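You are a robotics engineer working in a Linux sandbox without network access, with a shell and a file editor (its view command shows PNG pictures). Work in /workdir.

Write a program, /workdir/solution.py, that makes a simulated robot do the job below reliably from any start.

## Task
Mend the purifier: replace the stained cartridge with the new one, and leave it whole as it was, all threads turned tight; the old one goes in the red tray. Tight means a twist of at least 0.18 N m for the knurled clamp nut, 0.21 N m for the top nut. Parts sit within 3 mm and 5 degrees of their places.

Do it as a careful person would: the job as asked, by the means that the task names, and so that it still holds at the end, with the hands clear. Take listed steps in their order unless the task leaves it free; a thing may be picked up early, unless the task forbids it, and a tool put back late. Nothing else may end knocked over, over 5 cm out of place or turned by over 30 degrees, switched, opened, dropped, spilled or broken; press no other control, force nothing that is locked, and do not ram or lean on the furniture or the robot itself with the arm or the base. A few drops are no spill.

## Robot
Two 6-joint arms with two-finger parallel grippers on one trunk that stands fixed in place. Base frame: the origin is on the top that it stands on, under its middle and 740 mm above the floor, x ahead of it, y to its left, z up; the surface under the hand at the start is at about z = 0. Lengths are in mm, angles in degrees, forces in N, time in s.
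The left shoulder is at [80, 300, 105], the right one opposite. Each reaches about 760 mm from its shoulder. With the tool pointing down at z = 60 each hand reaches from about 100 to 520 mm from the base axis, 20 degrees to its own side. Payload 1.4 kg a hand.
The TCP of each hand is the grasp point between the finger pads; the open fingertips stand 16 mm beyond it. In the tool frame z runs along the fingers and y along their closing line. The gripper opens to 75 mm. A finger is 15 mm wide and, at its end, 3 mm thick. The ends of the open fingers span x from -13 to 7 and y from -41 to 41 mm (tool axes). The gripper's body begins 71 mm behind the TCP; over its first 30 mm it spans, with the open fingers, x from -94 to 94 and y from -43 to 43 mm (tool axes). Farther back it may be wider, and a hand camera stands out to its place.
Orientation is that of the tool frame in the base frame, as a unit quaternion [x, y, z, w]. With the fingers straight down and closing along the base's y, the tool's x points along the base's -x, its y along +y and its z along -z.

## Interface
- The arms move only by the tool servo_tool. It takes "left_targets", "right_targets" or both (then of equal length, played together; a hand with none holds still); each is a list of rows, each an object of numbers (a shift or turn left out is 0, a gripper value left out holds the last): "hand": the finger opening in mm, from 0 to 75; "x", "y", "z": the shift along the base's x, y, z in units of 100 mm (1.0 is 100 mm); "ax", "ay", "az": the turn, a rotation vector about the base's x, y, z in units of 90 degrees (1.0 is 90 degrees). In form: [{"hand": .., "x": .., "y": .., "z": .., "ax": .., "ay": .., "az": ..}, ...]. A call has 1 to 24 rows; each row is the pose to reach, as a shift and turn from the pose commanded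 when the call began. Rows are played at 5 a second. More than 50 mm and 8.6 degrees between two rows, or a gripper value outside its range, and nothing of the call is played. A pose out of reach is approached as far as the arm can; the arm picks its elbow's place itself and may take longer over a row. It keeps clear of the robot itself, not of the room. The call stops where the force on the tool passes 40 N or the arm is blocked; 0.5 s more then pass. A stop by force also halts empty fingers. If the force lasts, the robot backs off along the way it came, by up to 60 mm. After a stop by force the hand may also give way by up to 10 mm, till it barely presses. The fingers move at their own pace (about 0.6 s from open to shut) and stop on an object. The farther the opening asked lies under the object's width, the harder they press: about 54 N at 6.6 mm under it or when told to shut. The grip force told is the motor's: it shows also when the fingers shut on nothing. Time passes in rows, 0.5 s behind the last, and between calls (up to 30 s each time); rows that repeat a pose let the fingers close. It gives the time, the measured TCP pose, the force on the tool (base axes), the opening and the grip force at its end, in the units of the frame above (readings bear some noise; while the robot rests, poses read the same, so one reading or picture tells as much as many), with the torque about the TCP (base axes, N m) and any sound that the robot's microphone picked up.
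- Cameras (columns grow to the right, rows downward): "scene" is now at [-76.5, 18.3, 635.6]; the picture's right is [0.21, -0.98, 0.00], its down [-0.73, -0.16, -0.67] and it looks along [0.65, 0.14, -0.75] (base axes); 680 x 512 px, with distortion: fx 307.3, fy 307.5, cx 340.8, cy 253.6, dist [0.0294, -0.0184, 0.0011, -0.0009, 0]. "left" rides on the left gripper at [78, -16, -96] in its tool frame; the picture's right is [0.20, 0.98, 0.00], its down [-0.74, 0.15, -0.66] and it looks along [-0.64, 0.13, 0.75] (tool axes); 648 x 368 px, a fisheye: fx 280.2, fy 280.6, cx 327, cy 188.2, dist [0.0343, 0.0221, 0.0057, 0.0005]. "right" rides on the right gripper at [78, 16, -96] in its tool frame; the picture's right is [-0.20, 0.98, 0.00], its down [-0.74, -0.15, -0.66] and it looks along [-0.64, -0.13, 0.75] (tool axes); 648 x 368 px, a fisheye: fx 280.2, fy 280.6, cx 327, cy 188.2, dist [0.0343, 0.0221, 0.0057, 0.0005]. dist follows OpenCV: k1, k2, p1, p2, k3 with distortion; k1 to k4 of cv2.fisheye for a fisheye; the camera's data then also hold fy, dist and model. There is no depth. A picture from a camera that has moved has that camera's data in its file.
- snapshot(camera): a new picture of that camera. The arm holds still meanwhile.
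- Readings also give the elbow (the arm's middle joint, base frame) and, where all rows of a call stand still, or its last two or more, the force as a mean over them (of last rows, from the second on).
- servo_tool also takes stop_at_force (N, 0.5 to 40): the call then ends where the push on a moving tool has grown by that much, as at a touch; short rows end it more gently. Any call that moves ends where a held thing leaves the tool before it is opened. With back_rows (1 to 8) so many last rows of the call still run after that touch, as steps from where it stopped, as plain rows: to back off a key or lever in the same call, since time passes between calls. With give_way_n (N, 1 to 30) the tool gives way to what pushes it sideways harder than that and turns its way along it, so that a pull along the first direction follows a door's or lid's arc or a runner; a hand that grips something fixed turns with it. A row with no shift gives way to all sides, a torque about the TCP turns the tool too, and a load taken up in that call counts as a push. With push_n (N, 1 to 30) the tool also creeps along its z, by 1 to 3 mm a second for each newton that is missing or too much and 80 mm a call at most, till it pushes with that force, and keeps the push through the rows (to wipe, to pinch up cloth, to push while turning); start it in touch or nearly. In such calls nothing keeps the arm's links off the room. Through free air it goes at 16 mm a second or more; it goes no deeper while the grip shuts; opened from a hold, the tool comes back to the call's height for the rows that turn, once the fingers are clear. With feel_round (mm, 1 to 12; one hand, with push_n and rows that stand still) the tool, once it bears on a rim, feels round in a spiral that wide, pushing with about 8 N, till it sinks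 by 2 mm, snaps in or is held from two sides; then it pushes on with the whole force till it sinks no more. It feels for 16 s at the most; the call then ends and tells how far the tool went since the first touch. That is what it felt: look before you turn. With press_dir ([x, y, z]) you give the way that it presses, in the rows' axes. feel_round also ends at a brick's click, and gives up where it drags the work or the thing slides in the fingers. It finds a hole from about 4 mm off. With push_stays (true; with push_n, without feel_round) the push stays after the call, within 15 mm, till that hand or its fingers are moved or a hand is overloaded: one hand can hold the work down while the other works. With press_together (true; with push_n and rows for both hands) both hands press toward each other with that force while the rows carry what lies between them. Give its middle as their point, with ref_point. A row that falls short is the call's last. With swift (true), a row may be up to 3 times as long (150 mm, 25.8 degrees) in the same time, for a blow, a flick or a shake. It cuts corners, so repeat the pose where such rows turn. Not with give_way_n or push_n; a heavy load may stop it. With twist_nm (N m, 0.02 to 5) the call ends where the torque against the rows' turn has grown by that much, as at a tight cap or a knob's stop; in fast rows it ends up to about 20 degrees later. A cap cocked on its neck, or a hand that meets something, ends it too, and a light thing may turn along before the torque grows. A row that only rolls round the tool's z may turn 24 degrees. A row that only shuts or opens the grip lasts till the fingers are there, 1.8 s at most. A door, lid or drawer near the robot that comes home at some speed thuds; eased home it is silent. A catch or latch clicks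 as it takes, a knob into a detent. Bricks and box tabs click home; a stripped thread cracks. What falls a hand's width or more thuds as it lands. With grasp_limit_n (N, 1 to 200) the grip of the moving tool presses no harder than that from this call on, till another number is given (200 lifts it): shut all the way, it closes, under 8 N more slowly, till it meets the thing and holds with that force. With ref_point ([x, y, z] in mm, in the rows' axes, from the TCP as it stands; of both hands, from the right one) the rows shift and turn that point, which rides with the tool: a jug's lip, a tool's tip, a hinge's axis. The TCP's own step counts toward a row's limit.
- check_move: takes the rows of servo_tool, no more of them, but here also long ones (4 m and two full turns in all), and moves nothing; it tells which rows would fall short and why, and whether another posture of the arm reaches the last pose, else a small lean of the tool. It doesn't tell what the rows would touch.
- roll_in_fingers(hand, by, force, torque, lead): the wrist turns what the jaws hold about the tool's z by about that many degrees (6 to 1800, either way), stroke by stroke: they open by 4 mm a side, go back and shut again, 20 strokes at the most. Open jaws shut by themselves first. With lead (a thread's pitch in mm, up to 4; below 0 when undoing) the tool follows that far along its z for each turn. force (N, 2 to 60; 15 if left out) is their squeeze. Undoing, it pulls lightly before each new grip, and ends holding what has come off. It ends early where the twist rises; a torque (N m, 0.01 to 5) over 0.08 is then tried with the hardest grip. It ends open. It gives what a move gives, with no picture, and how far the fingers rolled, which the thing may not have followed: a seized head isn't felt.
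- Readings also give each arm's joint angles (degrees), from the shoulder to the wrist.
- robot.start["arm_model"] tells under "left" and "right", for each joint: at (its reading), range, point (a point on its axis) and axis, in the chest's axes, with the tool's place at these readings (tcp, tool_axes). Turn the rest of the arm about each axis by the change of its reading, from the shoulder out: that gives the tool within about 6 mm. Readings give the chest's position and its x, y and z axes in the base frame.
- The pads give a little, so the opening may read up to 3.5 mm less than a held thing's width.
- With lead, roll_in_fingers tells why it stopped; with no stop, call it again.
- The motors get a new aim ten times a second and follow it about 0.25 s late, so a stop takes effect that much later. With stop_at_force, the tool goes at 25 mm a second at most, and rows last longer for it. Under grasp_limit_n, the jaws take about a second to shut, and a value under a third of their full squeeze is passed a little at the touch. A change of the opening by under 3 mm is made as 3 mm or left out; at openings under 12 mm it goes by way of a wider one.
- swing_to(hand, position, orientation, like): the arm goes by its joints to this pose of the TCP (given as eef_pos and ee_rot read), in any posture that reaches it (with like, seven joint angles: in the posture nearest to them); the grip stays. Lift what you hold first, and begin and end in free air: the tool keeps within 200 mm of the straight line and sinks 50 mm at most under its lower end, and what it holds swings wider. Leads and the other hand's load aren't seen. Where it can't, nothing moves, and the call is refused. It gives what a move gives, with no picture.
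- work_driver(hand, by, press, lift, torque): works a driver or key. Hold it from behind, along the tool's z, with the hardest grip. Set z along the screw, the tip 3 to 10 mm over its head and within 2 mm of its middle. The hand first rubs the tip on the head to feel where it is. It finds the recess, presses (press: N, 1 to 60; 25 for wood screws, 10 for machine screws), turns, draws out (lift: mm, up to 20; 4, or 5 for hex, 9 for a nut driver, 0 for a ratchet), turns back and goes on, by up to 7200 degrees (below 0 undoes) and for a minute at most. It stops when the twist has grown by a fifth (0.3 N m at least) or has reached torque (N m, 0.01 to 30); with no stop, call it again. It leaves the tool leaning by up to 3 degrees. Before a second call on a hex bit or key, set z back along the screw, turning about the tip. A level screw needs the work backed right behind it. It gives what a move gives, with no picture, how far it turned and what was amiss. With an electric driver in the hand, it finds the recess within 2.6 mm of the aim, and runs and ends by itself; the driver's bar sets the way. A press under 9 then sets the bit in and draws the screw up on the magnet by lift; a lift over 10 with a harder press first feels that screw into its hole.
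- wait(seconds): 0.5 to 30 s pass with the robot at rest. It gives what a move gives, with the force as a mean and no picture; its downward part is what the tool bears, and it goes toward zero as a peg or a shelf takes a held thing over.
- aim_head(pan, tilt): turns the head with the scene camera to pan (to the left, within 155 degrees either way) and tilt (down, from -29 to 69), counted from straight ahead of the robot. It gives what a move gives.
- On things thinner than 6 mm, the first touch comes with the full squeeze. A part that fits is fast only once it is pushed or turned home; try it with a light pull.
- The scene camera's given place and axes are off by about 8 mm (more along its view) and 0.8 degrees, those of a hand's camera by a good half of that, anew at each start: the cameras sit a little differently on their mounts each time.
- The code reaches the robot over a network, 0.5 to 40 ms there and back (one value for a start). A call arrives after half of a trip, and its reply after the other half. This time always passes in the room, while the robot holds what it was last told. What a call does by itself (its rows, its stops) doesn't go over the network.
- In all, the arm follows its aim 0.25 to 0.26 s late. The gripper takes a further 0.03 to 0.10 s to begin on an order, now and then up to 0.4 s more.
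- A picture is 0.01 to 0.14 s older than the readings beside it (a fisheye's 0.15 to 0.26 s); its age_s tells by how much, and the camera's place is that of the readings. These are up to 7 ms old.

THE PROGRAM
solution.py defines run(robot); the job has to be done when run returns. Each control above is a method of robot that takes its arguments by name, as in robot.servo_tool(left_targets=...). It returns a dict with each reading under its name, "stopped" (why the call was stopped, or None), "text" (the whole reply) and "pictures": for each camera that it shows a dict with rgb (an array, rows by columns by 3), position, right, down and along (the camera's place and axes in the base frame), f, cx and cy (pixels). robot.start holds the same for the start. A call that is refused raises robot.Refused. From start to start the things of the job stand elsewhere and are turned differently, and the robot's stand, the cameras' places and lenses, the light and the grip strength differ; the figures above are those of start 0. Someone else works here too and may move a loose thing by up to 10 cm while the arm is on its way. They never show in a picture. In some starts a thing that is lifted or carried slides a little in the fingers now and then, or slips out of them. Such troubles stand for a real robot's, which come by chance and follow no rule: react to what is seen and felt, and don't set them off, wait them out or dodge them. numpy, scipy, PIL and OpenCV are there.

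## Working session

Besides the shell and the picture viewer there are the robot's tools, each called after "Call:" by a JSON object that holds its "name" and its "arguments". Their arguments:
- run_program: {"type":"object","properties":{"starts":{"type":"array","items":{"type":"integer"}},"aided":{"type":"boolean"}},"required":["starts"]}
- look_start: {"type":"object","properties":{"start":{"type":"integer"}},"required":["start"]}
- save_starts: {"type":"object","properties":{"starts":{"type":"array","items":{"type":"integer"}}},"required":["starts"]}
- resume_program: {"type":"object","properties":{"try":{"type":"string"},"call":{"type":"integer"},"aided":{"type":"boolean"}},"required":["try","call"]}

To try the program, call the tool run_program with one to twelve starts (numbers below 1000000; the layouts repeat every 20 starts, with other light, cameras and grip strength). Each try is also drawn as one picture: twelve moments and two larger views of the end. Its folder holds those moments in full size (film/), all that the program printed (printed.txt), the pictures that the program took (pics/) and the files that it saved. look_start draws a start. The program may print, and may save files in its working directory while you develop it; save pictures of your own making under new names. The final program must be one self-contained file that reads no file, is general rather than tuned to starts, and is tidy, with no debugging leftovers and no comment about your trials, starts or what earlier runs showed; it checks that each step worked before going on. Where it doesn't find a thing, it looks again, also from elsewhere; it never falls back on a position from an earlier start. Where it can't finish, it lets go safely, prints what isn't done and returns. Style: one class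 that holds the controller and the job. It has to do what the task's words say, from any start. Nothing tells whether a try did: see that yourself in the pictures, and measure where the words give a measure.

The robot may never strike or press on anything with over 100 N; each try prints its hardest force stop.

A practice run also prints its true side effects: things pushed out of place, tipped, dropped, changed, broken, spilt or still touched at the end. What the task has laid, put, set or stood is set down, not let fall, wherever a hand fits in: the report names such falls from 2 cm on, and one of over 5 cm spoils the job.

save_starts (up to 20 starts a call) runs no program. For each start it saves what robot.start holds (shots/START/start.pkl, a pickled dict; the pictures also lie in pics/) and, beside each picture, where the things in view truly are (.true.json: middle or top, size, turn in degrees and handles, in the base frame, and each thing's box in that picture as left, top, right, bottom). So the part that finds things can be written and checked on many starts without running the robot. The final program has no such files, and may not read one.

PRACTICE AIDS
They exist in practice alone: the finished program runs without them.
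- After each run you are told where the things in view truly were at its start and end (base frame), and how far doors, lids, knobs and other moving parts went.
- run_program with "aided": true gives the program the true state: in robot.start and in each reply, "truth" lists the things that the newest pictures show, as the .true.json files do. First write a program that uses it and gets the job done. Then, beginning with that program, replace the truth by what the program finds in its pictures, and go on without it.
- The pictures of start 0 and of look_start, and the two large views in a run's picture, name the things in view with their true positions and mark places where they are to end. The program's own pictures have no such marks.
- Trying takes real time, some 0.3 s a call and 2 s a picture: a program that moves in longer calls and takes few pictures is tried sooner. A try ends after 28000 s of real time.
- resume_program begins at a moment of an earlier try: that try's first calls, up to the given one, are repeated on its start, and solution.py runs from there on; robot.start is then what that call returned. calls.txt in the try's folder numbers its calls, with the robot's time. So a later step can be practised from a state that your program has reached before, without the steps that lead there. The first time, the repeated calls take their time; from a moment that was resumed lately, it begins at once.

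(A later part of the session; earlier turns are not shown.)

Call:
{"name": "run_program", "arguments": {"starts": [22,23,24,25,27,28,30,32,33,34,35,39]}}

```text
start 22: the program ran to its end; ended at 735 s after 428 calls; force stops 0; side effects: none; picture: runs/017_start22/film.png
truly, at the start (base frame, mm): purifier foot middle [243.0, 77.0, 72.0], turned -132.0 degrees; new cartridge middle [331.0, 277.0, 43.0], turned -117.0 degrees; purifier housing middle [251.0, 86.0, 79.0], turned -132.0 degrees; top nut middle [251.0, 86.0, 143.0], turned -132.0 degrees; scrap top [304.0, -193.0, 4.0], turned -63.0 degrees; spare board middle [310.0, 240.0, 10.0], turned -90.0 degrees; red tray middle [304.0, -193.0, 15.0], turned -63.0 degrees; purifier leaflet middle [603.0, 161.0, 133.0], turned -85.0 degrees
truly, at the end (base frame, mm): purifier foot middle [244.0, 74.0, 72.0], turned -132.0 degrees; purifier housing middle [253.0, 82.0, 79.0], turned -132.0 degrees; top nut middle [252.0, 83.0, 143.0], turned -71.0 degrees; stained cartridge middle [302.0, -194.0, 39.0], turned -173.0 degrees; scrap top [304.0, -193.0, 4.0], turned -63.0 degrees; spare board middle [310.0, 240.0, 10.0], turned -90.0 degrees; red tray middle [304.0, -193.0, 15.0], turned -63.0 degrees; purifier leaflet middle [603.0, 161.0, 133.0], turned -85.0 degrees
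The purifier is mended.
[428 t736] END fitted 5 wall 1657

start 23: the program ran to its end; ended at 378 s after 236 calls; force stops 0; side effects: none; picture: runs/017_start23/film.png
truly, at the start (base frame, mm): purifier foot middle [191.0, 89.0, 72.0], turned -99.0 degrees; new cartridge middle [404.0, 274.0, 19.0], turned 93.0 degrees; purifier housing middle [193.0, 101.0, 79.0], turned -99.0 degrees; top nut middle [193.0, 101.0, 143.0], turned -99.0 degrees; scrap top [306.0, -205.0, 4.0], turned -68.0 degrees; spare board middle [310.0, 240.0, 10.0], turned -90.0 degrees; red tray middle [306.0, -205.0, 15.0], turned -68.0 degrees; purifier leaflet middle [599.0, 234.0, 133.0], turned -85.0 degrees
truly, at the end (base frame, mm): 
[50 t57] SETBACK RuntimeError("the left hand can't reach") ['step:1531', 'stand_up:1284', 'park:1263', 'set_down:1248', 'let_go:1205', 'slide:762', 'play:1626', 'play:737']
Setback: the left hand can't reach.
[227 t362] SETBACK RuntimeError('the old cartridge could not be set in the tray') ['step:1527', 'discard:1319']
Setback: the old cartridge could not be set in the tray.
[227 t362] SETBACK RuntimeError('no hand can take the old cartridge to its place') ['step:1527', 'discard:1310', 'hand_for:1271']
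Setback: no hand can take the old cartridge to its place.
[227 t362] SETBACK RuntimeError('no hand can take the old cartridge to its place') ['step:1527', 'discard:1310', 'hand_for:1271']
Setback: no hand can take the old cartridge to its place.
Not done: the new cartridge is not fitted; the disc is not fitted; the clamp nut is not fitted; the housing is not fitted; the top nut is not fitted; the old cartridge is not in the red tray.
[236 t378] END fitted 0 wall 784

start 24: the program ran to its end; ended at 533 s after 366 calls; force stops 0; side effects: none; picture: runs/017_start24/film.png
truly, at the start (base frame, mm): purifier foot middle [372.0, -52.0, 72.0], turned -64.0 degrees; new cartridge middle [327.0, 158.0, 43.0], turned 100.0 degrees; purifier housing middle [367.0, -41.0, 79.0], turned -64.0 degrees; top nut middle [367.0, -41.0, 143.0], turned -64.0 degrees; scrap top [306.0, -307.0, 4.0], turned -91.0 degrees; red tray middle [306.0, -307.0, 15.0], turned -91.0 degrees; spare board middle [310.0, 190.0, 10.0], turned -90.0 degrees; purifier leaflet middle [583.0, 167.0, 133.0], turned -90.0 degrees
truly, at the end (base frame, mm): purifier foot middle [375.0, -52.0, 72.0], turned -63.0 degrees; new cartridge middle [370.0, -41.0, 59.0], turned 109.0 degrees; pressure disc middle [-34.0, 161.0, 6.0], turned 149.0 degrees; purifier housing middle [302.0, -498.0, 55.0], turned -111.0 degrees; knurled clamp nut middle [257.0, -120.0, 7.0], turned -23.0 degrees; top nut middle [176.0, -44.0, 9.0], turned -86.0 degrees; stained cartridge middle [305.0, -307.0, 39.0], turned -86.0 degrees; scrap top [306.0, -307.0, 4.0], turned -91.0 degrees; red tray middle [306.0, -307.0, 15.0], turned -91.0 degrees; spare board middle [310.0, 190.0, 10.0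], turned -90.0 degrees; purifier leaflet middle [583.0, 167.0, 133.0], turned -90.0 degrees
[245 t377] SETBACK RuntimeError('the disc slipped out of the fingers') ['step:1539', 'put_on:1480', 'bring_over_rod:1429', 'travel:1645', 'travel:858', 'play:1626', 'play:749', 'check_hold:758']
Setback: the disc slipped out of the fingers.
[286 t431] SETBACK RuntimeError('the disc is nowhere to be seen') ['step:1523', 'find_dropped:1511', 'seek_part:1039', 'seek:1036']
Setback: the disc is nowhere to be seen.
[327 t483] SETBACK RuntimeError('the disc is nowhere to be seen') ['step:1523', 'find_dropped:1511', 'seek_part:1039', 'seek:1036']
Setback: the disc is nowhere to be seen.
[366 t533] SETBACK RuntimeError('the disc is nowhere to be seen') ['step:1523', 'find_dropped:1511', 'seek_part:1039', 'seek:1036']
Setback: the disc is nowhere to be seen.
Not done: the disc is not fitted; the clamp nut is not fitted; the housing is not fitted; the top nut is not fitted.
[366 t533] END fitted 1 wall 1004

start 25: the program ran to its end; ended at 969 s after 549 calls; force stops 0; side effects: none; picture: runs/017_start25/film.png
truly, at the start (base frame, mm): purifier foot middle [347.0, 128.0, 72.0], turned -77.0 degrees; new cartridge middle [296.0, 394.0, 43.0], turned -64.0 degrees; purifier housing middle [344.0, 140.0, 79.0], turned -77.0 degrees; top nut middle [344.0, 140.0, 143.0], turned -77.0 degrees; scrap top [250.0, -129.0, 4.0], turned -73.0 degrees; purifier leaflet middle [555.0, 336.0, 133.0], turned -93.0 degrees; spare board middle [260.0, 390.0, 10.0], turned -90.0 degrees; red tray middle [250.0, -129.0, 15.0], turned -73.0 degrees
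truly, at the end (base frame, mm): purifier foot middle [347.0, 128.0, 72.0], turned -76.0 degrees; purifier housing middle [344.0, 140.0, 79.0], turned -76.0 degrees; top nut middle [344.0, 139.0, 143.0], turned -31.0 degrees; stained cartridge middle [248.0, -125.0, 39.0], turned -114.0 degrees; scrap top [250.0, -129.0, 4.0], turned -73.0 degrees; spare board middle [260.0, 390.0, 10.0], turned -90.0 degrees; red tray middle [250.0, -129.0, 15.0], turned -73.0 degrees; purifier leaflet middle [555.0, 336.0, 133.0], turned -93.0 degrees
[303 t512] SETBACK RuntimeError('the clamp nut is not on its seat') ['step:1539', 'put_on:1491']
Setback: the clamp nut is not on its seat.
[319 t532] SETBACK RuntimeError('the clamp nut is not on its seat') ['step:1539', 'put_on:1491']
Setback: the clamp nut is not on its seat.
[425 t767] SETBACK RuntimeError('the clamp nut is not on its seat') ['step:1539', 'put_on:1491']
Setback: the clamp nut is not on its seat.
The purifier is mended.
[549 t968] END fitted 5 wall 2292

start 27: the program ran to its end; ended at 760 s after 457 calls; force stops 0; side effects: none; picture: runs/017_start27/film.png
truly, at the start (base frame, mm): purifier foot middle [323.0, -17.0, 72.0], turned -115.0 degrees; new cartridge middle [280.0, 232.0, 43.0], turned 62.0 degrees; purifier housing middle [328.0, -7.0, 79.0], turned -115.0 degrees; top nut middle [328.0, -7.0, 143.0], turned -115.0 degrees; scrap top [246.0, -261.0, 4.0], turned -78.0 degrees; red tray middle [246.0, -261.0, 15.0], turned -78.0 degrees; spare board middle [260.0, 190.0, 10.0], turned -90.0 degrees; purifier leaflet middle [550.0, 27.0, 133.0], turned -83.0 degrees
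truly, at the end (base frame, mm): purifier foot middle [323.0, -17.0, 72.0], turned -115.0 degrees; new cartridge middle [328.0, -7.0, 59.0], turned -15.0 degrees; pressure disc middle [329.0, -7.0, 100.0], turned 127.0 degrees; purifier housing middle [329.0, -7.0, 79.0], turned -99.0 degrees; knurled clamp nut middle [328.0, -7.0, 113.0], turned -77.0 degrees; top nut middle [328.0, -7.0, 143.0], turned -115.0 degrees; stained cartridge middle [245.0, -262.0, 39.0], turned 146.0 degrees; scrap top [246.0, -261.0, 4.0], turned -78.0 degrees; red tray middle [246.0, -261.0, 15.0], turned -78.0 degrees; spare board middle [260.0, 190.0, 10.0], turned -90.0 degrees; purifier leaflet middle [550.0, 27.0, 133.0], turned -83.0 degrees
The purifier is mended.
[457 t760] END fitted 5 wall 1648

start 28: the program ran to its end; ended at 313 s after 173 calls; force stops 0; side effects: none; picture: runs/017_start28/film.png
truly, at the start (base frame, mm): purifier foot middle [400.0, 132.0, 72.0], turned -91.0 degrees; new cartridge middle [327.0, 438.0, 19.0], turned 17.0 degrees; purifier housing middle [400.0, 144.0, 79.0], turned -91.0 degrees; top nut middle [400.0, 144.0, 143.0], turned -91.0 degrees; scrap top [296.0, -116.0, 4.0], turned -88.0 degrees; spare board middle [310.0, 340.0, 10.0], turned -90.0 degrees; purifier leaflet middle [607.0, 230.0, 133.0], turned -93.0 degrees; red tray middle [296.0, -116.0, 15.0], turned -88.0 degrees
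truly, at the end (base frame, mm): 
[168 t297] SETBACK RuntimeError('there is no room to set the clamp nut down') ['step:1529', 'park:1266']
Setback: there is no room to set the clamp nut down.
[168 t297] SETBACK RuntimeError('there is no room to set the clamp nut down') ['step:1529', 'park:1266']
Setback: there is no room to set the clamp nut down.
[168 t297] SETBACK RuntimeError('there is no room to set the clamp nut down') ['step:1529', 'park:1266']
Setback: there is no room to set the clamp nut down.
[168 t297] SETBACK RuntimeError('there is no room to set the clamp nut down') ['step:1529', 'park:1266']
Setback: there is no room to set the clamp nut down.
Setback: there is no room to set the clamp nut down.
Not done: the new cartridge is not fitted; the disc is not fitted; the clamp nut is not fitted; the housing is not fitted; the top nut is not fitted; the old cartridge is not in the red tray.
[173 t313] END fitted 0 wall 672

start 30: the program ran to its end; ended at 981 s after 572 calls; force stops 0; side effects: none; picture: runs/017_start30/film.png
truly, at the start (base frame, mm): purifier foot middle [399.0, 112.0, 72.0], turned -90.0 degrees; new cartridge middle [310.0, 340.0, 43.0], turned -90.0 degrees; purifier housing middle [399.0, 125.0, 79.0], turned -90.0 degrees; top nut middle [399.0, 125.0, 143.0], turned -90.0 degrees; scrap top [317.0, -77.0, 4.0], turned -104.0 degrees; spare board middle [310.0, 340.0, 10.0], turned -90.0 degrees; purifier leaflet middle [591.0, 157.0, 133.0], turned -95.0 degrees; red tray middle [317.0, -77.0, 15.0], turned -104.0 degrees
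truly, at the end (base frame, mm): purifier foot middle [398.0, 112.0, 72.0], turned -89.0 degrees; purifier housing middle [399.0, 123.0, 79.0], turned -90.0 degrees; top nut middle [398.0, 124.0, 143.0], turned -124.0 degrees; stained cartridge middle [317.0, -77.0, 39.0], turned -102.0 degrees; scrap top [317.0, -77.0, 4.0], turned -104.0 degrees; spare board middle [308.0, 339.0, 10.0], turned -90.0 degrees; red tray middle [317.0, -77.0, 15.0], turned -104.0 degrees; purifier leaflet middle [591.0, 157.0, 133.0], turned -95.0 degrees
[337 t547] SETBACK RuntimeError('the clamp nut is not on its seat') ['step:1539', 'put_on:1491']
Setback: the clamp nut is not on its seat.
[354 t566] SETBACK RuntimeError('the clamp nut is not on its seat') ['step:1539', 'put_on:1491']
Setback: the clamp nut is not on its seat.
The purifier is mended.
[572 t981] END fitted 5 wall 2232

start 32: the program ran to its end; ended at 890 s after 569 calls; force stops 0; side effects: none; picture: runs/017_start32/film.png
truly, at the start (base frame, mm): purifier foot middle [190.0, 67.0, 72.0], turned -61.0 degrees; new cartridge middle [312.0, 241.0, 19.0], turned 9.0 degrees; purifier housing middle [184.0, 78.0, 79.0], turned -61.0 degrees; top nut middle [184.0, 78.0, 143.0], turned -61.0 degrees; scrap top [266.0, -175.0, 4.0], turned -96.0 degrees; purifier leaflet middle [534.0, 241.0, 133.0], turned -88.0 degrees; spare board middle [260.0, 340.0, 10.0], turned -90.0 degrees; red tray middle [266.0, -175.0, 15.0], turned -96.0 degrees
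truly, at the end (base frame, mm): purifier foot middle [190.0, 67.0, 72.0], turned -60.0 degrees; purifier housing middle [185.0, 79.0, 79.0], turned -64.0 degrees; top nut middle [184.0, 78.0, 143.0], turned -66.0 degrees; stained cartridge middle [264.0, -175.0, 39.0], turned -111.0 degrees; scrap top [266.0, -175.0, 4.0], turned -96.0 degrees; spare board middle [247.0, 375.0, 10.0], turned -61.0 degrees; red tray middle [266.0, -175.0, 15.0], turned -96.0 degrees; purifier leaflet middle [534.0, 241.0, 133.0], turned -88.0 degrees
[280 t444] SETBACK RuntimeError("the new cartridge doesn't go down the rod") ['step:1539', 'put_on:1482', 'lower_on_rod:1632', 'lower_on_rod:1460']
Setback: the new cartridge doesn't go down the rod.
The purifier is mended.
[569 t890] END fitted 5 wall 1880

start 33: the program ran to its end; ended at 760 s after 449 calls; force stops 0; side effects: none; picture: runs/017_start33/film.png
truly, at the start (base frame, mm): purifier foot middle [257.0, -50.0, 72.0], turned -124.0 degrees; new cartridge middle [369.0, 187.0, 19.0], turned -88.0 degrees; purifier housing middle [264.0, -39.0, 79.0], turned -124.0 degrees; top nut middle [264.0, -39.0, 143.0], turned -124.0 degrees; scrap top [267.0, -262.0, 4.0], turned -87.0 degrees; red tray middle [267.0, -262.0, 15.0], turned -87.0 degrees; purifier leaflet middle [524.0, 151.0, 133.0], turned -86.0 degrees; spare board middle [260.0, 190.0, 10.0], turned -90.0 degrees
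truly, at the end (base frame, mm): purifier foot middle [258.0, -49.0, 72.0], turned -124.0 degrees; new cartridge middle [264.0, -39.0, 59.0], turned -170.0 degrees; purifier housing middle [265.0, -40.0, 79.0], turned -117.0 degrees; top nut middle [264.0, -39.0, 143.0], turned -144.0 degrees; stained cartridge middle [265.0, -260.0, 39.0], turned 154.0 degrees; scrap top [267.0, -262.0, 4.0], turned -87.0 degrees; red tray middle [267.0, -262.0, 15.0], turned -87.0 degrees; spare board middle [261.0, 191.0, 10.0], turned -90.0 degrees; purifier leaflet middle [524.0, 151.0, 133.0], turned -86.0 degrees
The purifier is mended.
[449 t760] END fitted 5 wall 1658

start 34: the program ran to its end; ended at 763 s after 464 calls; force stops 0; side effects: none; picture: runs/017_start34/film.png
truly, at the start (base frame, mm): purifier foot middle [320.0, -82.0, 72.0], turned -126.0 degrees; new cartridge middle [356.0, 204.0, 19.0], turned -86.0 degrees; purifier housing middle [327.0, -72.0, 79.0], turned -126.0 degrees; top nut middle [327.0, -72.0, 143.0], turned -126.0 degrees; scrap top [253.0, -294.0, 4.0], turned -89.0 degrees; red tray middle [253.0, -294.0, 15.0], turned -89.0 degrees; spare board middle [260.0, 190.0, 10.0], turned -90.0 degrees; purifier leaflet middle [552.0, 147.0, 133.0], turned -85.0 degrees
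truly, at the end (base frame, mm): purifier foot middle [320.0, -82.0, 72.0], turned -125.0 degrees; new cartridge middle [327.0, -72.0, 59.0], turned 162.0 degrees; purifier housing middle [328.0, -72.0, 79.0], turned -124.0 degrees; top nut middle [327.0, -72.0, 143.0], turned -147.0 degrees; stained cartridge middle [252.0, -293.0, 39.0], turned 137.0 degrees; scrap top [253.0, -294.0, 4.0], turned -89.0 degrees; red tray middle [253.0, -294.0, 15.0], turned -89.0 degrees; spare board middle [257.0, 188.0, 10.0], turned -94.0 degrees; purifier leaflet middle [552.0, 147.0, 133.0], turned -85.0 degrees
The purifier is mended.
[464 t763] END fitted 5 wall 1635

start 35: the program ran to its end; ended at 946 s after 596 calls; force stops 0; side effects: none; picture: runs/017_start35/film.png
truly, at the start (base frame, mm): purifier foot middle [286.0, -47.0, 72.0], turned -115.0 degrees; new cartridge middle [286.0, 157.0, 43.0], turned -79.0 degrees; purifier housing middle [292.0, -36.0, 79.0], turned -115.0 degrees; top nut middle [292.0, -36.0, 143.0], turned -115.0 degrees; scrap top [250.0, -278.0, 4.0], turned -104.0 degrees; red tray middle [250.0, -278.0, 15.0], turned -104.0 degrees; spare board middle [260.0, 190.0, 10.0], turned -90.0 degrees; purifier leaflet middle [550.0, 86.0, 133.0], turned -87.0 degrees
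truly, at the end (base frame, mm): purifier foot middle [288.0, -47.0, 72.0], turned -114.0 degrees; new cartridge middle [293.0, -36.0, 59.0], turned -122.0 degrees; pressure disc middle [293.0, -35.0, 100.0], turned -128.0 degrees; purifier housing middle [283.0, -500.0, 55.0], turned 151.0 degrees; knurled clamp nut middle [152.0, 14.0, 7.0], turned -19.0 degrees; top nut middle [415.0, -337.0, 9.0], turned -178.0 degrees; stained cartridge middle [248.0, -278.0, 39.0], turned 144.0 degrees; scrap top [250.0, -278.0, 4.0], turned -104.0 degrees; red tray middle [250.0, -278.0, 15.0], turned -104.0 degrees; spare board middle [260.0, 190.0, 10.0], turned -90.0 degrees; purifier leaflet middle [550.0, 86.0, 133.0], turned -87.0 degrees
[371 t568] SETBACK RuntimeError('the clamp nut could not be picked up') ['step:1539', 'put_on:1480', 'bring_over_rod:1420', 'pick_up:1301']
Setback: the clamp nut could not be picked up.
[447 t695] SETBACK RuntimeError('the clamp nut could not be picked up') ['step:1539', 'put_on:1480', 'bring_over_rod:1420', 'pick_up:1301']
Setback: the clamp nut could not be picked up.
[520 t819] SETBACK RuntimeError('the clamp nut could not be picked up') ['step:1539', 'put_on:1480', 'bring_over_rod:1420', 'pick_up:1301']
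Setback: the clamp nut could not be picked up.
[596 t946] SETBACK RuntimeError('the clamp nut could not be picked up') ['step:1539', 'put_on:1480', 'bring_over_rod:1420', 'pick_up:1301']
Setback: the clamp nut could not be picked up.
Not done: the clamp nut is not fitted; the housing is not fitted; the top nut is not fitted.
[596 t946] END fitted 2 wall 1620

start 39: the program ran to its end; ended at 645 s after 446 calls; force stops 0; side effects: none; picture: runs/017_start39/film.png
truly, at the start (base frame, mm): purifier foot middle [214.0, 42.0, 72.0], turned -64.0 degrees; new cartridge middle [332.0, 209.0, 43.0], turned -54.0 degrees; purifier housing middle [209.0, 53.0, 79.0], turned -64.0 degrees; top nut middle [209.0, 53.0, 143.0], turned -64.0 degrees; scrap top [304.0, -185.0, 4.0], turned -64.0 degrees; spare board middle [310.0, 240.0, 10.0], turned -90.0 degrees; red tray middle [304.0, -185.0, 15.0], turned -64.0 degrees; purifier leaflet middle [610.0, 116.0, 133.0], turned -92.0 degrees
truly, at the end (base frame, mm): purifier foot middle [212.0, 43.0, 72.0], turned -62.0 degrees; new cartridge middle [207.0, 53.0, 59.0], turned -95.0 degrees; pressure disc middle [308.0, 141.0, 6.0], turned -33.0 degrees; purifier housing middle [298.0, 455.0, 55.0], turned 33.0 degrees; knurled clamp nut middle [368.0, 77.0, 7.0], turned 10.0 degrees; top nut middle [375.0, 335.0, 9.0], turned 87.0 degrees; stained cartridge middle [302.0, -184.0, 39.0], turned -111.0 degrees; scrap top [304.0, -185.0, 4.0], turned -64.0 degrees; spare board middle [310.0, 240.0, 10.0], turned -90.0 degrees; red tray middle [304.0, -185.0, 15.0], turned -64.0 degrees; purifier leaflet middle [610.0, 116.0, 133.0], turned -92.0 degrees
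[83 t146] SETBACK RuntimeError('the housing slipped out of the fingers') ['step:1535', 'pull_off:1407', 'slide:762', 'play:1626', 'play:749', 'check_hold:758']
Setback: the housing slipped out of the fingers.
[299 t458] SETBACK RuntimeError("the disc doesn't go down the rod") ['step:1539', 'put_on:1482', 'lower_on_rod:1632', 'lower_on_rod:1460']
Setback: the disc doesn't go down the rod.
[367 t544] SETBACK RuntimeError("the disc doesn't go down the rod") ['step:1539', 'put_on:1482', 'lower_on_rod:1632', 'lower_on_rod:1460']
Setback: the disc doesn't go down the rod.
[435 t630] SETBACK RuntimeError("the disc doesn't go down the rod") ['step:1539', 'put_on:1482', 'lower_on_rod:1632', 'lower_on_rod:1460']
Setback: the disc doesn't go down the rod.
Not done: the disc is not fitted; the clamp nut is not fitted; the housing is not fitted; the top nut is not fitted.
[446 t644] END fitted 1 wall 1379
```

```bash
cd /workdir; ls; wc -l src/*.py; ls runs | tail -30
```

```text
dev
pics
runs
shots
solution.py
src
src_ctx3
start0
  100 src/a_head.py
   68 src/b_things.py
  253 src/c_vision.py
  117 src/d_find.py
  151 src/e_arm.py
  391 src/f_class.py
  239 src/g_handle.py
  174 src/h_rod.py
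   81 src/i_job.py
    4 src/j_run.py
 1578 total
010_start0
011_start0
011_start11
012_start0
012_start1
012_start4
012_start6
013_start1
014_start1
015_start1
016_start0
016_start1
016_start11
016_start13
016_start16
016_start4
016_start6
016_start9
017_start22
017_start23
017_start24
017_start25
017_start27
017_start28
017_start30
017_start32
017_start33
017_start34
017_start35
017_start39
```

```bash
cd /workdir/src; cat a_head.py b_things.py c_vision.py
```

```text
"""Replace the stained cartridge of a water purifier with a two-armed robot.

The purifier is a stack on a rod: cartridge, pressure disc, clamp nut, housing, top nut.
The parts come off one by one and are parked on the table, the old cartridge goes in the
red tray, and the stack is rebuilt round the new one.

The arms' readings are millimetres and degrees off, so every step is aimed by the hand's
camera: models of the things are fitted to the edges in its pictures, and each sight of
the purifier also refines a model of that arm's error.

Lengths are in mm and angles in degrees. A pose is a 4 x 4 matrix in the base frame.
"""
from types import SimpleNamespace as Record

import cv2
import numpy as np
from numpy.linalg import inv, norm
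from scipy.spatial.transform import Rotation


# ---------------------------------------------------------------- geometry

UP = np.array([0.0, 0.0, 1.0])


def unit(vectors):
    return vectors / (norm(vectors, axis=-1, keepdims=True) + 1e-12)


def wrapped(angle):
    return (angle + 180) % 360 - 180


def bearing(vector):
    return np.degrees(np.arctan2(vector[1], vector[0]))


def pose(position=(0, 0, 0), turn=(0, 0, 0)):
    """The pose with this position and rotation vector."""
    result = np.eye(4)
    result[:3, :3] = cv2.Rodrigues(np.radians(np.asarray(turn, float)))[0]
    result[:3, 3] = position
    return result


def turn_of(transform):
    return Rotation.from_matrix(transform[:3, :3]).as_rotvec(degrees=True)


def moved(transform, points):
    return np.asarray(points) @ transform[:3, :3].T + transform[:3, 3]


def nudged(transform, change, pivot):
    """Shift by change[:3] and turn by change[3:] about the pivot."""
    return pose(pivot + change[:3], change[3:]) @ pose(-pivot) @ transform


def tilt_of(transform):
    return np.degrees(np.arccos(np.clip(transform[2, 2], -1, 1)))


def circle(radius, height, count=48):
    angles = np.linspace(0, 2 * np.pi, count, endpoint=False)
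    return np.c_[radius * np.cos(angles), radius * np.sin(angles), np.full(count, height)]


def cylinder(radius, low, high, colour, fillet=0.0, rims=(), bore=-np.inf):
    """A solid is a convex core swollen by a fillet. rims: the radii of sharp edges on its faces."""
    inner = radius - fillet

    def distance(points):
        off_axis = np.hypot(points[..., 0], points[..., 1])
        across = np.maximum(off_axis - inner, bore - off_axis)
        along = np.abs(points[..., 2] - (low + high) / 2) - (high - low) / 2 + fillet
        outside = np.hypot(np.maximum(across, 0), np.maximum(along, 0))
        return outside + np.minimum(np.maximum(across, along), 0) - fillet

    core = np.vstack([circle(inner, low + fillet), circle(inner, high - fillet)])
    rims = [(circle(size, height, 24), facing) for size in rims for height, facing in ((high, UP), (low, -UP))]
    return Record(core=core, fillet=fillet, colour=colour, distance=distance, rims=rims)


def box(low, high, colour, fillet=0.0):
    low, high = np.array(low, float) + fillet, np.array(high, float) - fillet

    def distance(points):
        beyond = np.maximum(low - points, points - high)
        return norm(np.maximum(beyond, 0), axis=-1) + np.minimum(beyond.max(-1), 0) - fillet

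    core = np.array(np.meshgrid(*zip(low, high))).reshape(3, -1).T
    return Record(core=core, fillet=fillet, colour=colour, distance=distance, rims=[])


def raised(solid, height):
    offset = height * UP
    return Record(core=solid.core + offset, fillet=solid.fillet, colour=solid.colour,
                  distance=lambda points: solid.distance(points - offset),
                  rims=[(rim + offset, facing) for rim, facing in solid.rims])


# ---------------------------------------------------------------- the things

def cartridge(colour):
    return [cylinder(21.15, 28.4, 35, "blue", rims=(6.2, 21.15)), cylinder(20.9, -28.4, 28.4, colour),
            cylinder(21.15, -35, -28.4, "blue", rims=(6.2, 21.15))]


def part(solids, radius, height, seat, grip, width, ledges=(), lead=0.0):
    """A part's origin is its middle. seat: the height of its underside in the purifier; grip: how far
    under its top it is gripped; width: what the fingers then read; ledges: other heights of its underside
    where it can rest on the rod; lead: the pitch of its thread."""
    return Record(solids=solids, radius=radius, height=height, seat=seat, grip=grip, width=width, ledges=ledges,
                  lead=lead)


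PARTS = {
    "top nut": part([cylinder(16.45, -9, 9, "blue", 1.5)], 16, 18, 134, 4.5, 30.5, [140], lead=1.0),
    "housing": part([cylinder(29, -55, 55, "black", rims=(4, 29))], 29, 110, 24, 18, 57, [30, 38]),
    "clamp nut": part([cylinder(13.15, -7, 7, "brass", rims=(4.2, 13.15))], 13, 14, 106, 2, 24, [113], lead=1.25),
    "disc": part([cylinder(20.1, -6.3, 6, "orange", rims=(4.7, 20.1))], 20, 12, 94, 0, 36.5, [102, 118]),
    "old cartridge": part(cartridge("table"), 21, 70, 24, 14, 38, [32]),
    "new cartridge": part(cartridge("white"), 21, 70, 24, 14, 38, [32]),
}
ORDER = ["new cartridge", "disc", "clamp nut", "housing", "top nut"]
ROD_TIP = 144.0
THREAD_TURNS = 5.8
MOST_SETBACKS = 12
# The twist, in N m, that both nuts are tightened with.
TWIST = 0.3
# The foot stands loose: the variance of x, y and yaw that a piece of work on it adds.
DRIFT = np.diag([0.7, 0.7, 0.5]) ** 2
FOOT = box([-69.3, -56.15, 0], [69.3, 56.15, 22.8], "white", 9.1)
FRAME = [FOOT, cylinder(35.5, 22, 29.5, None, bore=31), cylinder(5.7, 22, 31, "blue", 1.5),
         cylinder(3.9, 30, 117, None, 1.0), cylinder(2.65, 113, ROD_TIP, None, 1.3)]
# The foot's outline doesn't tell at which end the spout is, so both ends are kept clear.
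SPOUTS = [box([45, 25, 0], [100, 55, 112], None), box([-100, -55, 0], [-45, -25, 112], None)]
TRAY, TRAY_FLOOR = [box([-65, -55, 0], [65, 55, 30], "red", 8)], 4.0
LEAFLET, LEAFLET_LEAN = [box([0, -240, -60], [80, 240, 330], "white")], 36.0
MAST = [cylinder(50, 0, 700, None)]
ARM_BASE = [cylinder(98, 0, 100, None), cylinder(55, 0, 160, None)]


def seated(name):
    """The solids of a part at its place in the purifier."""
    return [raised(solid, PARTS[name].seat + PARTS[name].height / 2) for solid in PARTS[name].solids]


# ---------------------------------------------------------------- the hands

HANDS = ("left", "right")
GRIP_POINT = np.array([-1.5, 0.0, 7.0])
MOUNTS = {"left": pose([78.3, -16.2, -96.1], [-34.38, -27.93, 74.69]),
          "right": pose([78.3, 16.2, -96.1], [-29.5, -36.25, 96.82])}
# Half hidden by the fingers, a held part is fitted this much too near to the camera.
HELD_DEPTH = 1.0
# Corners of a finger's outline in tool axes; y counts outward from its pad.
FINGER_BACK = np.array([[6.4, 0.2, 14.2], [7.2, 2.75, 14.2], [7.2, 7.6, -13.3], [7.4, 23.3, -51.4]])
FINGER_FRONT = np.array([[6.4, 0.2, 14.2], [-4.6, -0.15, 13.15], [-32.9, 0.95, -18.6]])


def finger_distance(points, opening):
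    """About how far points in tool axes lie outside the fingers and the gripper's body."""
    x, y, z = points[..., 0], np.abs(points[..., 1]) - opening / 2, points[..., 2]
    thickness = np.interp(z, [-70, -51, -13.3, 14.2], [25, 23.3, 7.6, 2.7])
    finger = np.max([z - 14.2, x - 7.2, 0.75 * (0.89 * (z - 13.2) - 4.6 - x), -y, y - thickness], axis=0)
    return np.minimum(finger, np.max([z + 68, x - 25, np.abs(points[..., 1]) - 65], axis=0))


# ---------------------------------------------------------------- cameras and colours

TABLE_RGB = np.array([125.0, 82.0, 50.0])
# How things look once a picture is balanced to give the table the colour above.
SHADES = {
    "table": [(125, 82, 50), (70, 45, 27), (160, 115, 85), (140, 85, 40)],
    "wood": [(170, 135, 85), (110, 88, 55)],
    "white": [(200, 200, 195), (135, 135, 130), (150, 132, 115)],
    "black": [(30, 30, 30), (62, 62, 62), (58, 48, 44)],
    "blue": [(45, 95, 190), (22, 42, 90), (75, 115, 180), (75, 90, 108), (48, 58, 72)],
    "orange": [(225, 122, 28), (195, 108, 42), (135, 70, 22), (208, 120, 66)],
    "brass": [(150, 114, 50), (110, 82, 32), (105, 68, 20), (65, 43, 12)],
    "red": [(160, 42, 38), (90, 20, 18), (190, 80, 72)],
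}


def colour_features(rgb):
    red, green, blue = np.moveaxis(np.log(np.asarray(rgb, np.float32) + 6), -1, 0)
    return np.stack([(red - green) / 0.06, (blue - green) / 0.09, (red + green + blue) / 0.75], -1)


def colour_maps(image):
    """For each colour, how likely each pixel is to show it."""
    features = colour_features(np.maximum(cv2.GaussianBlur(image, (0, 0), 0.8), 0))
    maps = {name: sum((1 + np.sum((features - shade) ** 2, -1) / 8) ** -5 for shade in colour_features(shades))
            for name, shades in SHADES.items()}
    total = sum(maps.values())
    return {name: weight / total for name, weight in maps.items()}


def lens_of(picture):
    return Record(focal=np.array([picture["f"], picture["fy"]]), centre=np.array([picture["cx"], picture["cy"]]),
                  dist=np.array(picture["dist"], float), fisheye=picture["model"] == "fisheye")


def given_pose(picture):
    result = pose(picture["position"])
    result[:3, :3] = Rotation.from_matrix(np.array([picture[k] for k in ("right", "down", "along")]).T).as_matrix()
    return result


def pixels(view, points):
    """Where points of the base frame show in the view."""
    local, k = (points - view.pose[:3, 3]) @ view.pose[:3, :3], view.lens.dist
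    if view.lens.fisheye:
        across = np.hypot(local[..., 0], local[..., 1]) + 1e-9
        angle = np.arctan2(across, local[..., 2])
        flat = local[..., :2] * (angle * np.polyval([*k[::-1], 1], angle ** 2) / across)[..., None]
    else:
        x, y = np.clip(np.moveaxis(local[..., :2] / np.maximum(local[..., 2:], 1), -1, 0), -1.6, 1.6)
        square = x * x + y * y
        gain = np.polyval([k[4], k[1], k[0], 1], square)
        flat = np.stack([x * gain + 2 * k[2] * x * y + k[3] * (square + 2 * x * x),
                         y * gain + 2 * k[3] * x * y + k[2] * (square + 2 * y * y)], -1)
    return flat * view.lens.focal + view.lens.centre


def rays(view, spots):
    """The directions in the base frame that these pixels look along."""
    flat = (np.asarray(spots, float) - view.lens.centre) / view.lens.focal
    if view.lens.fisheye:
        angles = np.linspace(0, 1.6, 400)
        angle = np.interp(norm(flat, axis=1), angles * np.polyval([*view.lens.dist[::-1], 1], angles ** 2), angles)
        local = np.c_[unit(flat) * np.sin(angle)[:, None], np.cos(angle)]
    else:
        local = np.c_[cv2.undistortPoints(flat[:, None], np.eye(3), view.lens.dist)[:, 0], np.ones(len(flat))]
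    return unit(local) @ view.pose[:3, :3].T


def sampled(image, spots):
    spots = np.asarray(spots, np.float32)
    grid = spots if spots.ndim == 3 else spots[None]
    values = cv2.remap(image, grid[..., 0], grid[..., 1], cv2.INTER_LINEAR, borderMode=cv2.BORDER_CONSTANT)
    return values if spots.ndim == 3 else values[0]


def in_frame(view, spots, margin=4):
    height, width = view.image.shape[:2]
    inside = np.all((spots > margin) & (spots < [width - 1 - margin, height - 1 - margin]), -1)
    return inside & (norm((spots - view.lens.centre) / view.lens.focal, axis=-1) < 1.1)


def make_view(picture, camera_pose, tool=None, opening=0.0):
    """A picture with the pose of its camera, balanced on the colour of the table."""
    view = Record(lens=lens_of(picture), pose=camera_pose, tool=tool, opening=opening)
    image = picture["rgb"].astype(np.float32)
    spots = np.mgrid[3:image.shape[1]:6, 3:image.shape[0]:6].reshape(2, -1).T
    colours = image[spots[:, 1], spots[:, 0]] + 1
    ratios = colours[:, 1:] / colours[:, :1]
    table = np.all((ratios > [0.5, 0.25]) & (ratios < [0.76, 0.58]), 1) & (rays(view, spots)[:, 2] < -0.6)
    if table.sum() > 100:
        image *= (TABLE_RGB / np.median(colours[table], 0)).astype(np.float32)
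    view.image = cv2.GaussianBlur(image, (0, 0), 0.5)
    view.colours = colour_maps(image)
    return view


# ---------------------------------------------------------------- fitting models to edges

def silhouette(solid, eye, spacing):
    """Points along the solid's outline as seen from the eye, with tangents and outward normals."""
    middle = solid.core.mean(0)
    sight, offsets = unit(middle - eye), solid.core - eye
    across = unit(np.cross(sight, [0.3, 0.5, 0.8]))
    flat = offsets @ np.c_[across, np.cross(sight, across)] / np.maximum(offsets @ sight, 1)[:, None]
    corners = solid.core[cv2.convexHull(flat.astype(np.float32), returnPoints=False)[:, 0]]
    sides = np.roll(corners, -1, 0) - corners
    normals = unit(np.cross(corners - eye, sides))
    normals *= np.sign(np.sum(normals * (corners - middle), 1))[:, None]
    lengths = np.r_[0, np.cumsum(norm(sides, axis=1))]
    place = np.interp(np.arange(spacing / 2, lengths[-1], spacing), lengths, np.arange(len(lengths)))
    side, share = place.astype(int), place[:, None] % 1
    return corners[side] + share * sides[side] + solid.fillet * normals[side], unit(sides)[side], normals[side]


def unhidden(view, points, screens):
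    """Which points are hidden neither by the fingers nor by the screens, pairs of pose and solids."""
    toward = view.pose[:3, 3] - points
    reach = norm(toward, axis=1)[:, None]
    steps = np.arange(2.5, min(reach.max(), 420), 2.5)
    path = points[:, None] + unit(toward)[:, None] * np.minimum(steps, reach)[..., None]
    clear = in_frame(view, pixels(view, points))
    for placed, solids in screens:
        local = moved(inv(placed), path)
        for solid in solids:
            clear &= solid.distance(local).min(1) > 0.2
    if view.tool is not None:
        clear &= finger_distance(moved(inv(view.tool), path), view.opening).min(1) > 1.0
    return clear


def model_edges(view, solids, placed, screens, with_rims):
    """The edges of a body that the view should show, in the body's axes."""
    eye, edges = moved(inv(placed), view.pose[:3, 3]), []
    for solid in solids:
        lines = [(*silhouette(solid, eye, max(2.0, norm(eye) / 90)), solid.colour)]
        for rim, facing in solid.rims if with_rims else []:
            if (eye - rim[0]) @ facing > 0:
                outward = unit(rim - rim.mean(0))
                inner = (solid.distance(rim + outward) < 0.5) | (outward @ unit(eye - rim.mean(0)) > 0.2)
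                lines.append((rim[inner], np.cross(UP, outward)[inner], outward[inner], None))
        others = [(placed, [other for other in solids if other is not solid]), *screens]
        for points, tangents, normals, colour in lines:
            seen = unhidden(view, moved(placed, points), others) if len(points) else []
            if np.any(seen):
                edges.append(Record(points=points[seen], tangents=tangents[seen], normals=normals[seen], colour=colour))
    return edges


def projected_edge(view, edge, placed):
    """An edge's pixels and its outward normals in the picture."""
    spots, ahead, beside = (pixels(view, moved(placed, edge.points + 0.1 * step))
                            for step in (0, edge.tangents, edge.normals))
    across = unit(ahead - spots)[:, ::-1] * [-1, 1]
    return spots, across * np.sign(np.sum(across * (beside - spots), 1))[:, None]


def match_edge(view, edge, placed, reach):
    """Search across an edge for where it is in the picture: spots, normals and weights."""
    spots, across = projected_edge(view, edge, placed)
    along = across[:, ::-1] * [-1, 1]
    offsets = np.arange(-reach - 3, reach + 3.1, 0.5)
    line = spots[:, None] + offsets[:, None] * across[:, None]
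    profile = sum(sampled(view.image, line + step * along[:, None]) for step in (-1, 0, 1)) / 3
    contrast = 10 * norm(profile[:, 8:-4] - profile[:, 4:-8], axis=2) / np.sqrt(profile[:, 6:-6].mean(2) + 40)
    score, offsets = contrast, offsets[6:-6]
    if edge.colour:
        likeness = sampled(view.colours[edge.colour], line)
        score = contrast * (0.15 + likeness[:, :-12]) * (1.2 - likeness[:, 12:])
    rows = np.arange(len(spots))
    rough = np.argmax(np.minimum(score, 30 + 0.2 * score) * np.exp(-0.5 * (offsets / reach) ** 2), 1)
    best = np.argmax(contrast * (np.abs(np.arange(len(offsets)) - rough[:, None]) <= 2), 1).clip(1, len(offsets) - 2)
    before, peak, after = (contrast[rows, best + step] for step in (-1, 0, 1))
    shift = offsets[best] + 0.25 * np.clip((before - after) / np.minimum(before - 2 * peak + after, -1e-6), -2, 2)
    weights = np.clip((score[rows, rough] - 4) / 14, 0, 1) * (peak >= np.maximum(before, after))
    return spots + shift[:, None] * across, across, weights


def match_shift(view, edges, placed, reach):
    """Like match_edge for a body that may be far off: all its edges are slid together."""
    spots, across = map(np.concatenate, zip(*(projected_edge(view, edge, placed) for edge in edges)))
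    shifts = np.mgrid[-reach:reach + 1:2, -reach:reach + 1:2].reshape(2, -1).T
    score = np.zeros(len(shifts))
    for edge in edges:
        if edge.colour not in (None, "table"):
            own, outward = projected_edge(view, edge, placed)
            inside, outside = (sampled(view.colours[edge.colour], shifts[:, None] + own + side * outward)
                               for side in (-4, 4))
            score += np.sum(inside * (1.2 - outside), 1)
    best = shifts[np.argmax((score + 1) * (1 - 0.2 * np.sum(shifts ** 2, 1) / reach ** 2))]
    return spots + best, across, np.full(len(spots), 20.0)


def fit_edges(view, edges_at, start, prior, pivot, reaches):
    """Fit a body's pose to the picture, given the covariance of its shift and its turn about the pivot.

    support is the share of its visible edges that were found where they should be."""
    change, stiffness = np.zeros(6), inv(prior)
    result = Record(pose=start, change=change, covariance=prior, support=0.0, count=0)
    for reach in reaches:
        edges = edges_at(result.pose, reach)
        if not edges:
            return Record(pose=start, change=np.zeros(6), covariance=prior, support=0.0, count=0)
        points = np.vstack([edge.points for edge in edges])
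        if reach > 12:
            spots, across, weights = match_shift(view, edges, result.pose, reach)
        else:
            matches = [match_edge(view, edge, result.pose, reach) for edge in edges]
            spots, across, weights = map(np.concatenate, zip(*matches))

        def misses(trial):
            return np.sum((pixels(view, moved(nudged(start, trial, pivot), points)) - spots) * across, 1)

        for width in (0.5, 0.3, 0.2, 0.2):
            miss = misses(change)
            slopes = np.array([misses(change + 0.01 * axis) - miss for axis in np.eye(6)]).T / 0.01
            trust = weights / (1 + (miss / (width * reach + 0.2)) ** 2) / (0.4 * reach + 0.2) ** 2
            covariance = inv(slopes.T @ (trust[:, None] * slopes) + stiffness)
            change = change - covariance @ (slopes.T @ (trust * miss) + stiffness @ change)
        found = (weights > 0.2) & (np.abs(misses(change)) < 1.0)
        result = Record(pose=nudged(start, change, pivot), change=change, covariance=covariance,
                        support=found.mean(), count=int(found.sum()))
    return result


def fit_body(view, solids, start, prior, screens=(), pivot=None, reaches=(20, 9, 6, 4, 3, 2, 2)):
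    return fit_edges(view, lambda placed, reach: model_edges(view, solids, placed, screens, reach <= 6),
                     start, prior, start[:3, 3] if pivot is None else pivot, reaches)


def spread(shift, turn, axes=np.eye(4)):
    """The covariance of a shift and a turn with these deviations along these axes."""
    frame = np.kron(np.eye(2), axes[:3, :3])
    return frame @ np.diag(np.r_[np.broadcast_to(shift, 3), np.broadcast_to(turn, 3)] ** 2.0) @ frame.T


def finger_edges(view):
    """The outline of both fingers in tool axes."""
    eye, edges = moved(inv(view.tool), view.pose[:3, 3]), []
    for side in (-1, 1):
        lines = [(FINGER_BACK, 1, (3, 14, 16))]
        if view.opening / 2 - side * eye[1] > 10:
            lines.append((FINGER_FRONT, -1, (4, 24)))
        for corners, outward, counts in lines:
            corners = (corners + [0, view.opening / 2, 0]) * [1, side, 1]
            for first, last, count in zip(corners, corners[1:], counts):
                share = np.linspace(0.25, 0.75, count) if count < 5 else np.linspace(0.08, 0.85, count)
                edges.append(Record(points=first + share[:, None] * (last - first), colour="black",
                                    tangents=np.tile(unit(last - first), (count, 1)),
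                                    normals=np.tile([0, outward * side, 0] if count > 3 else UP, (count, 1))))
    return edges
```

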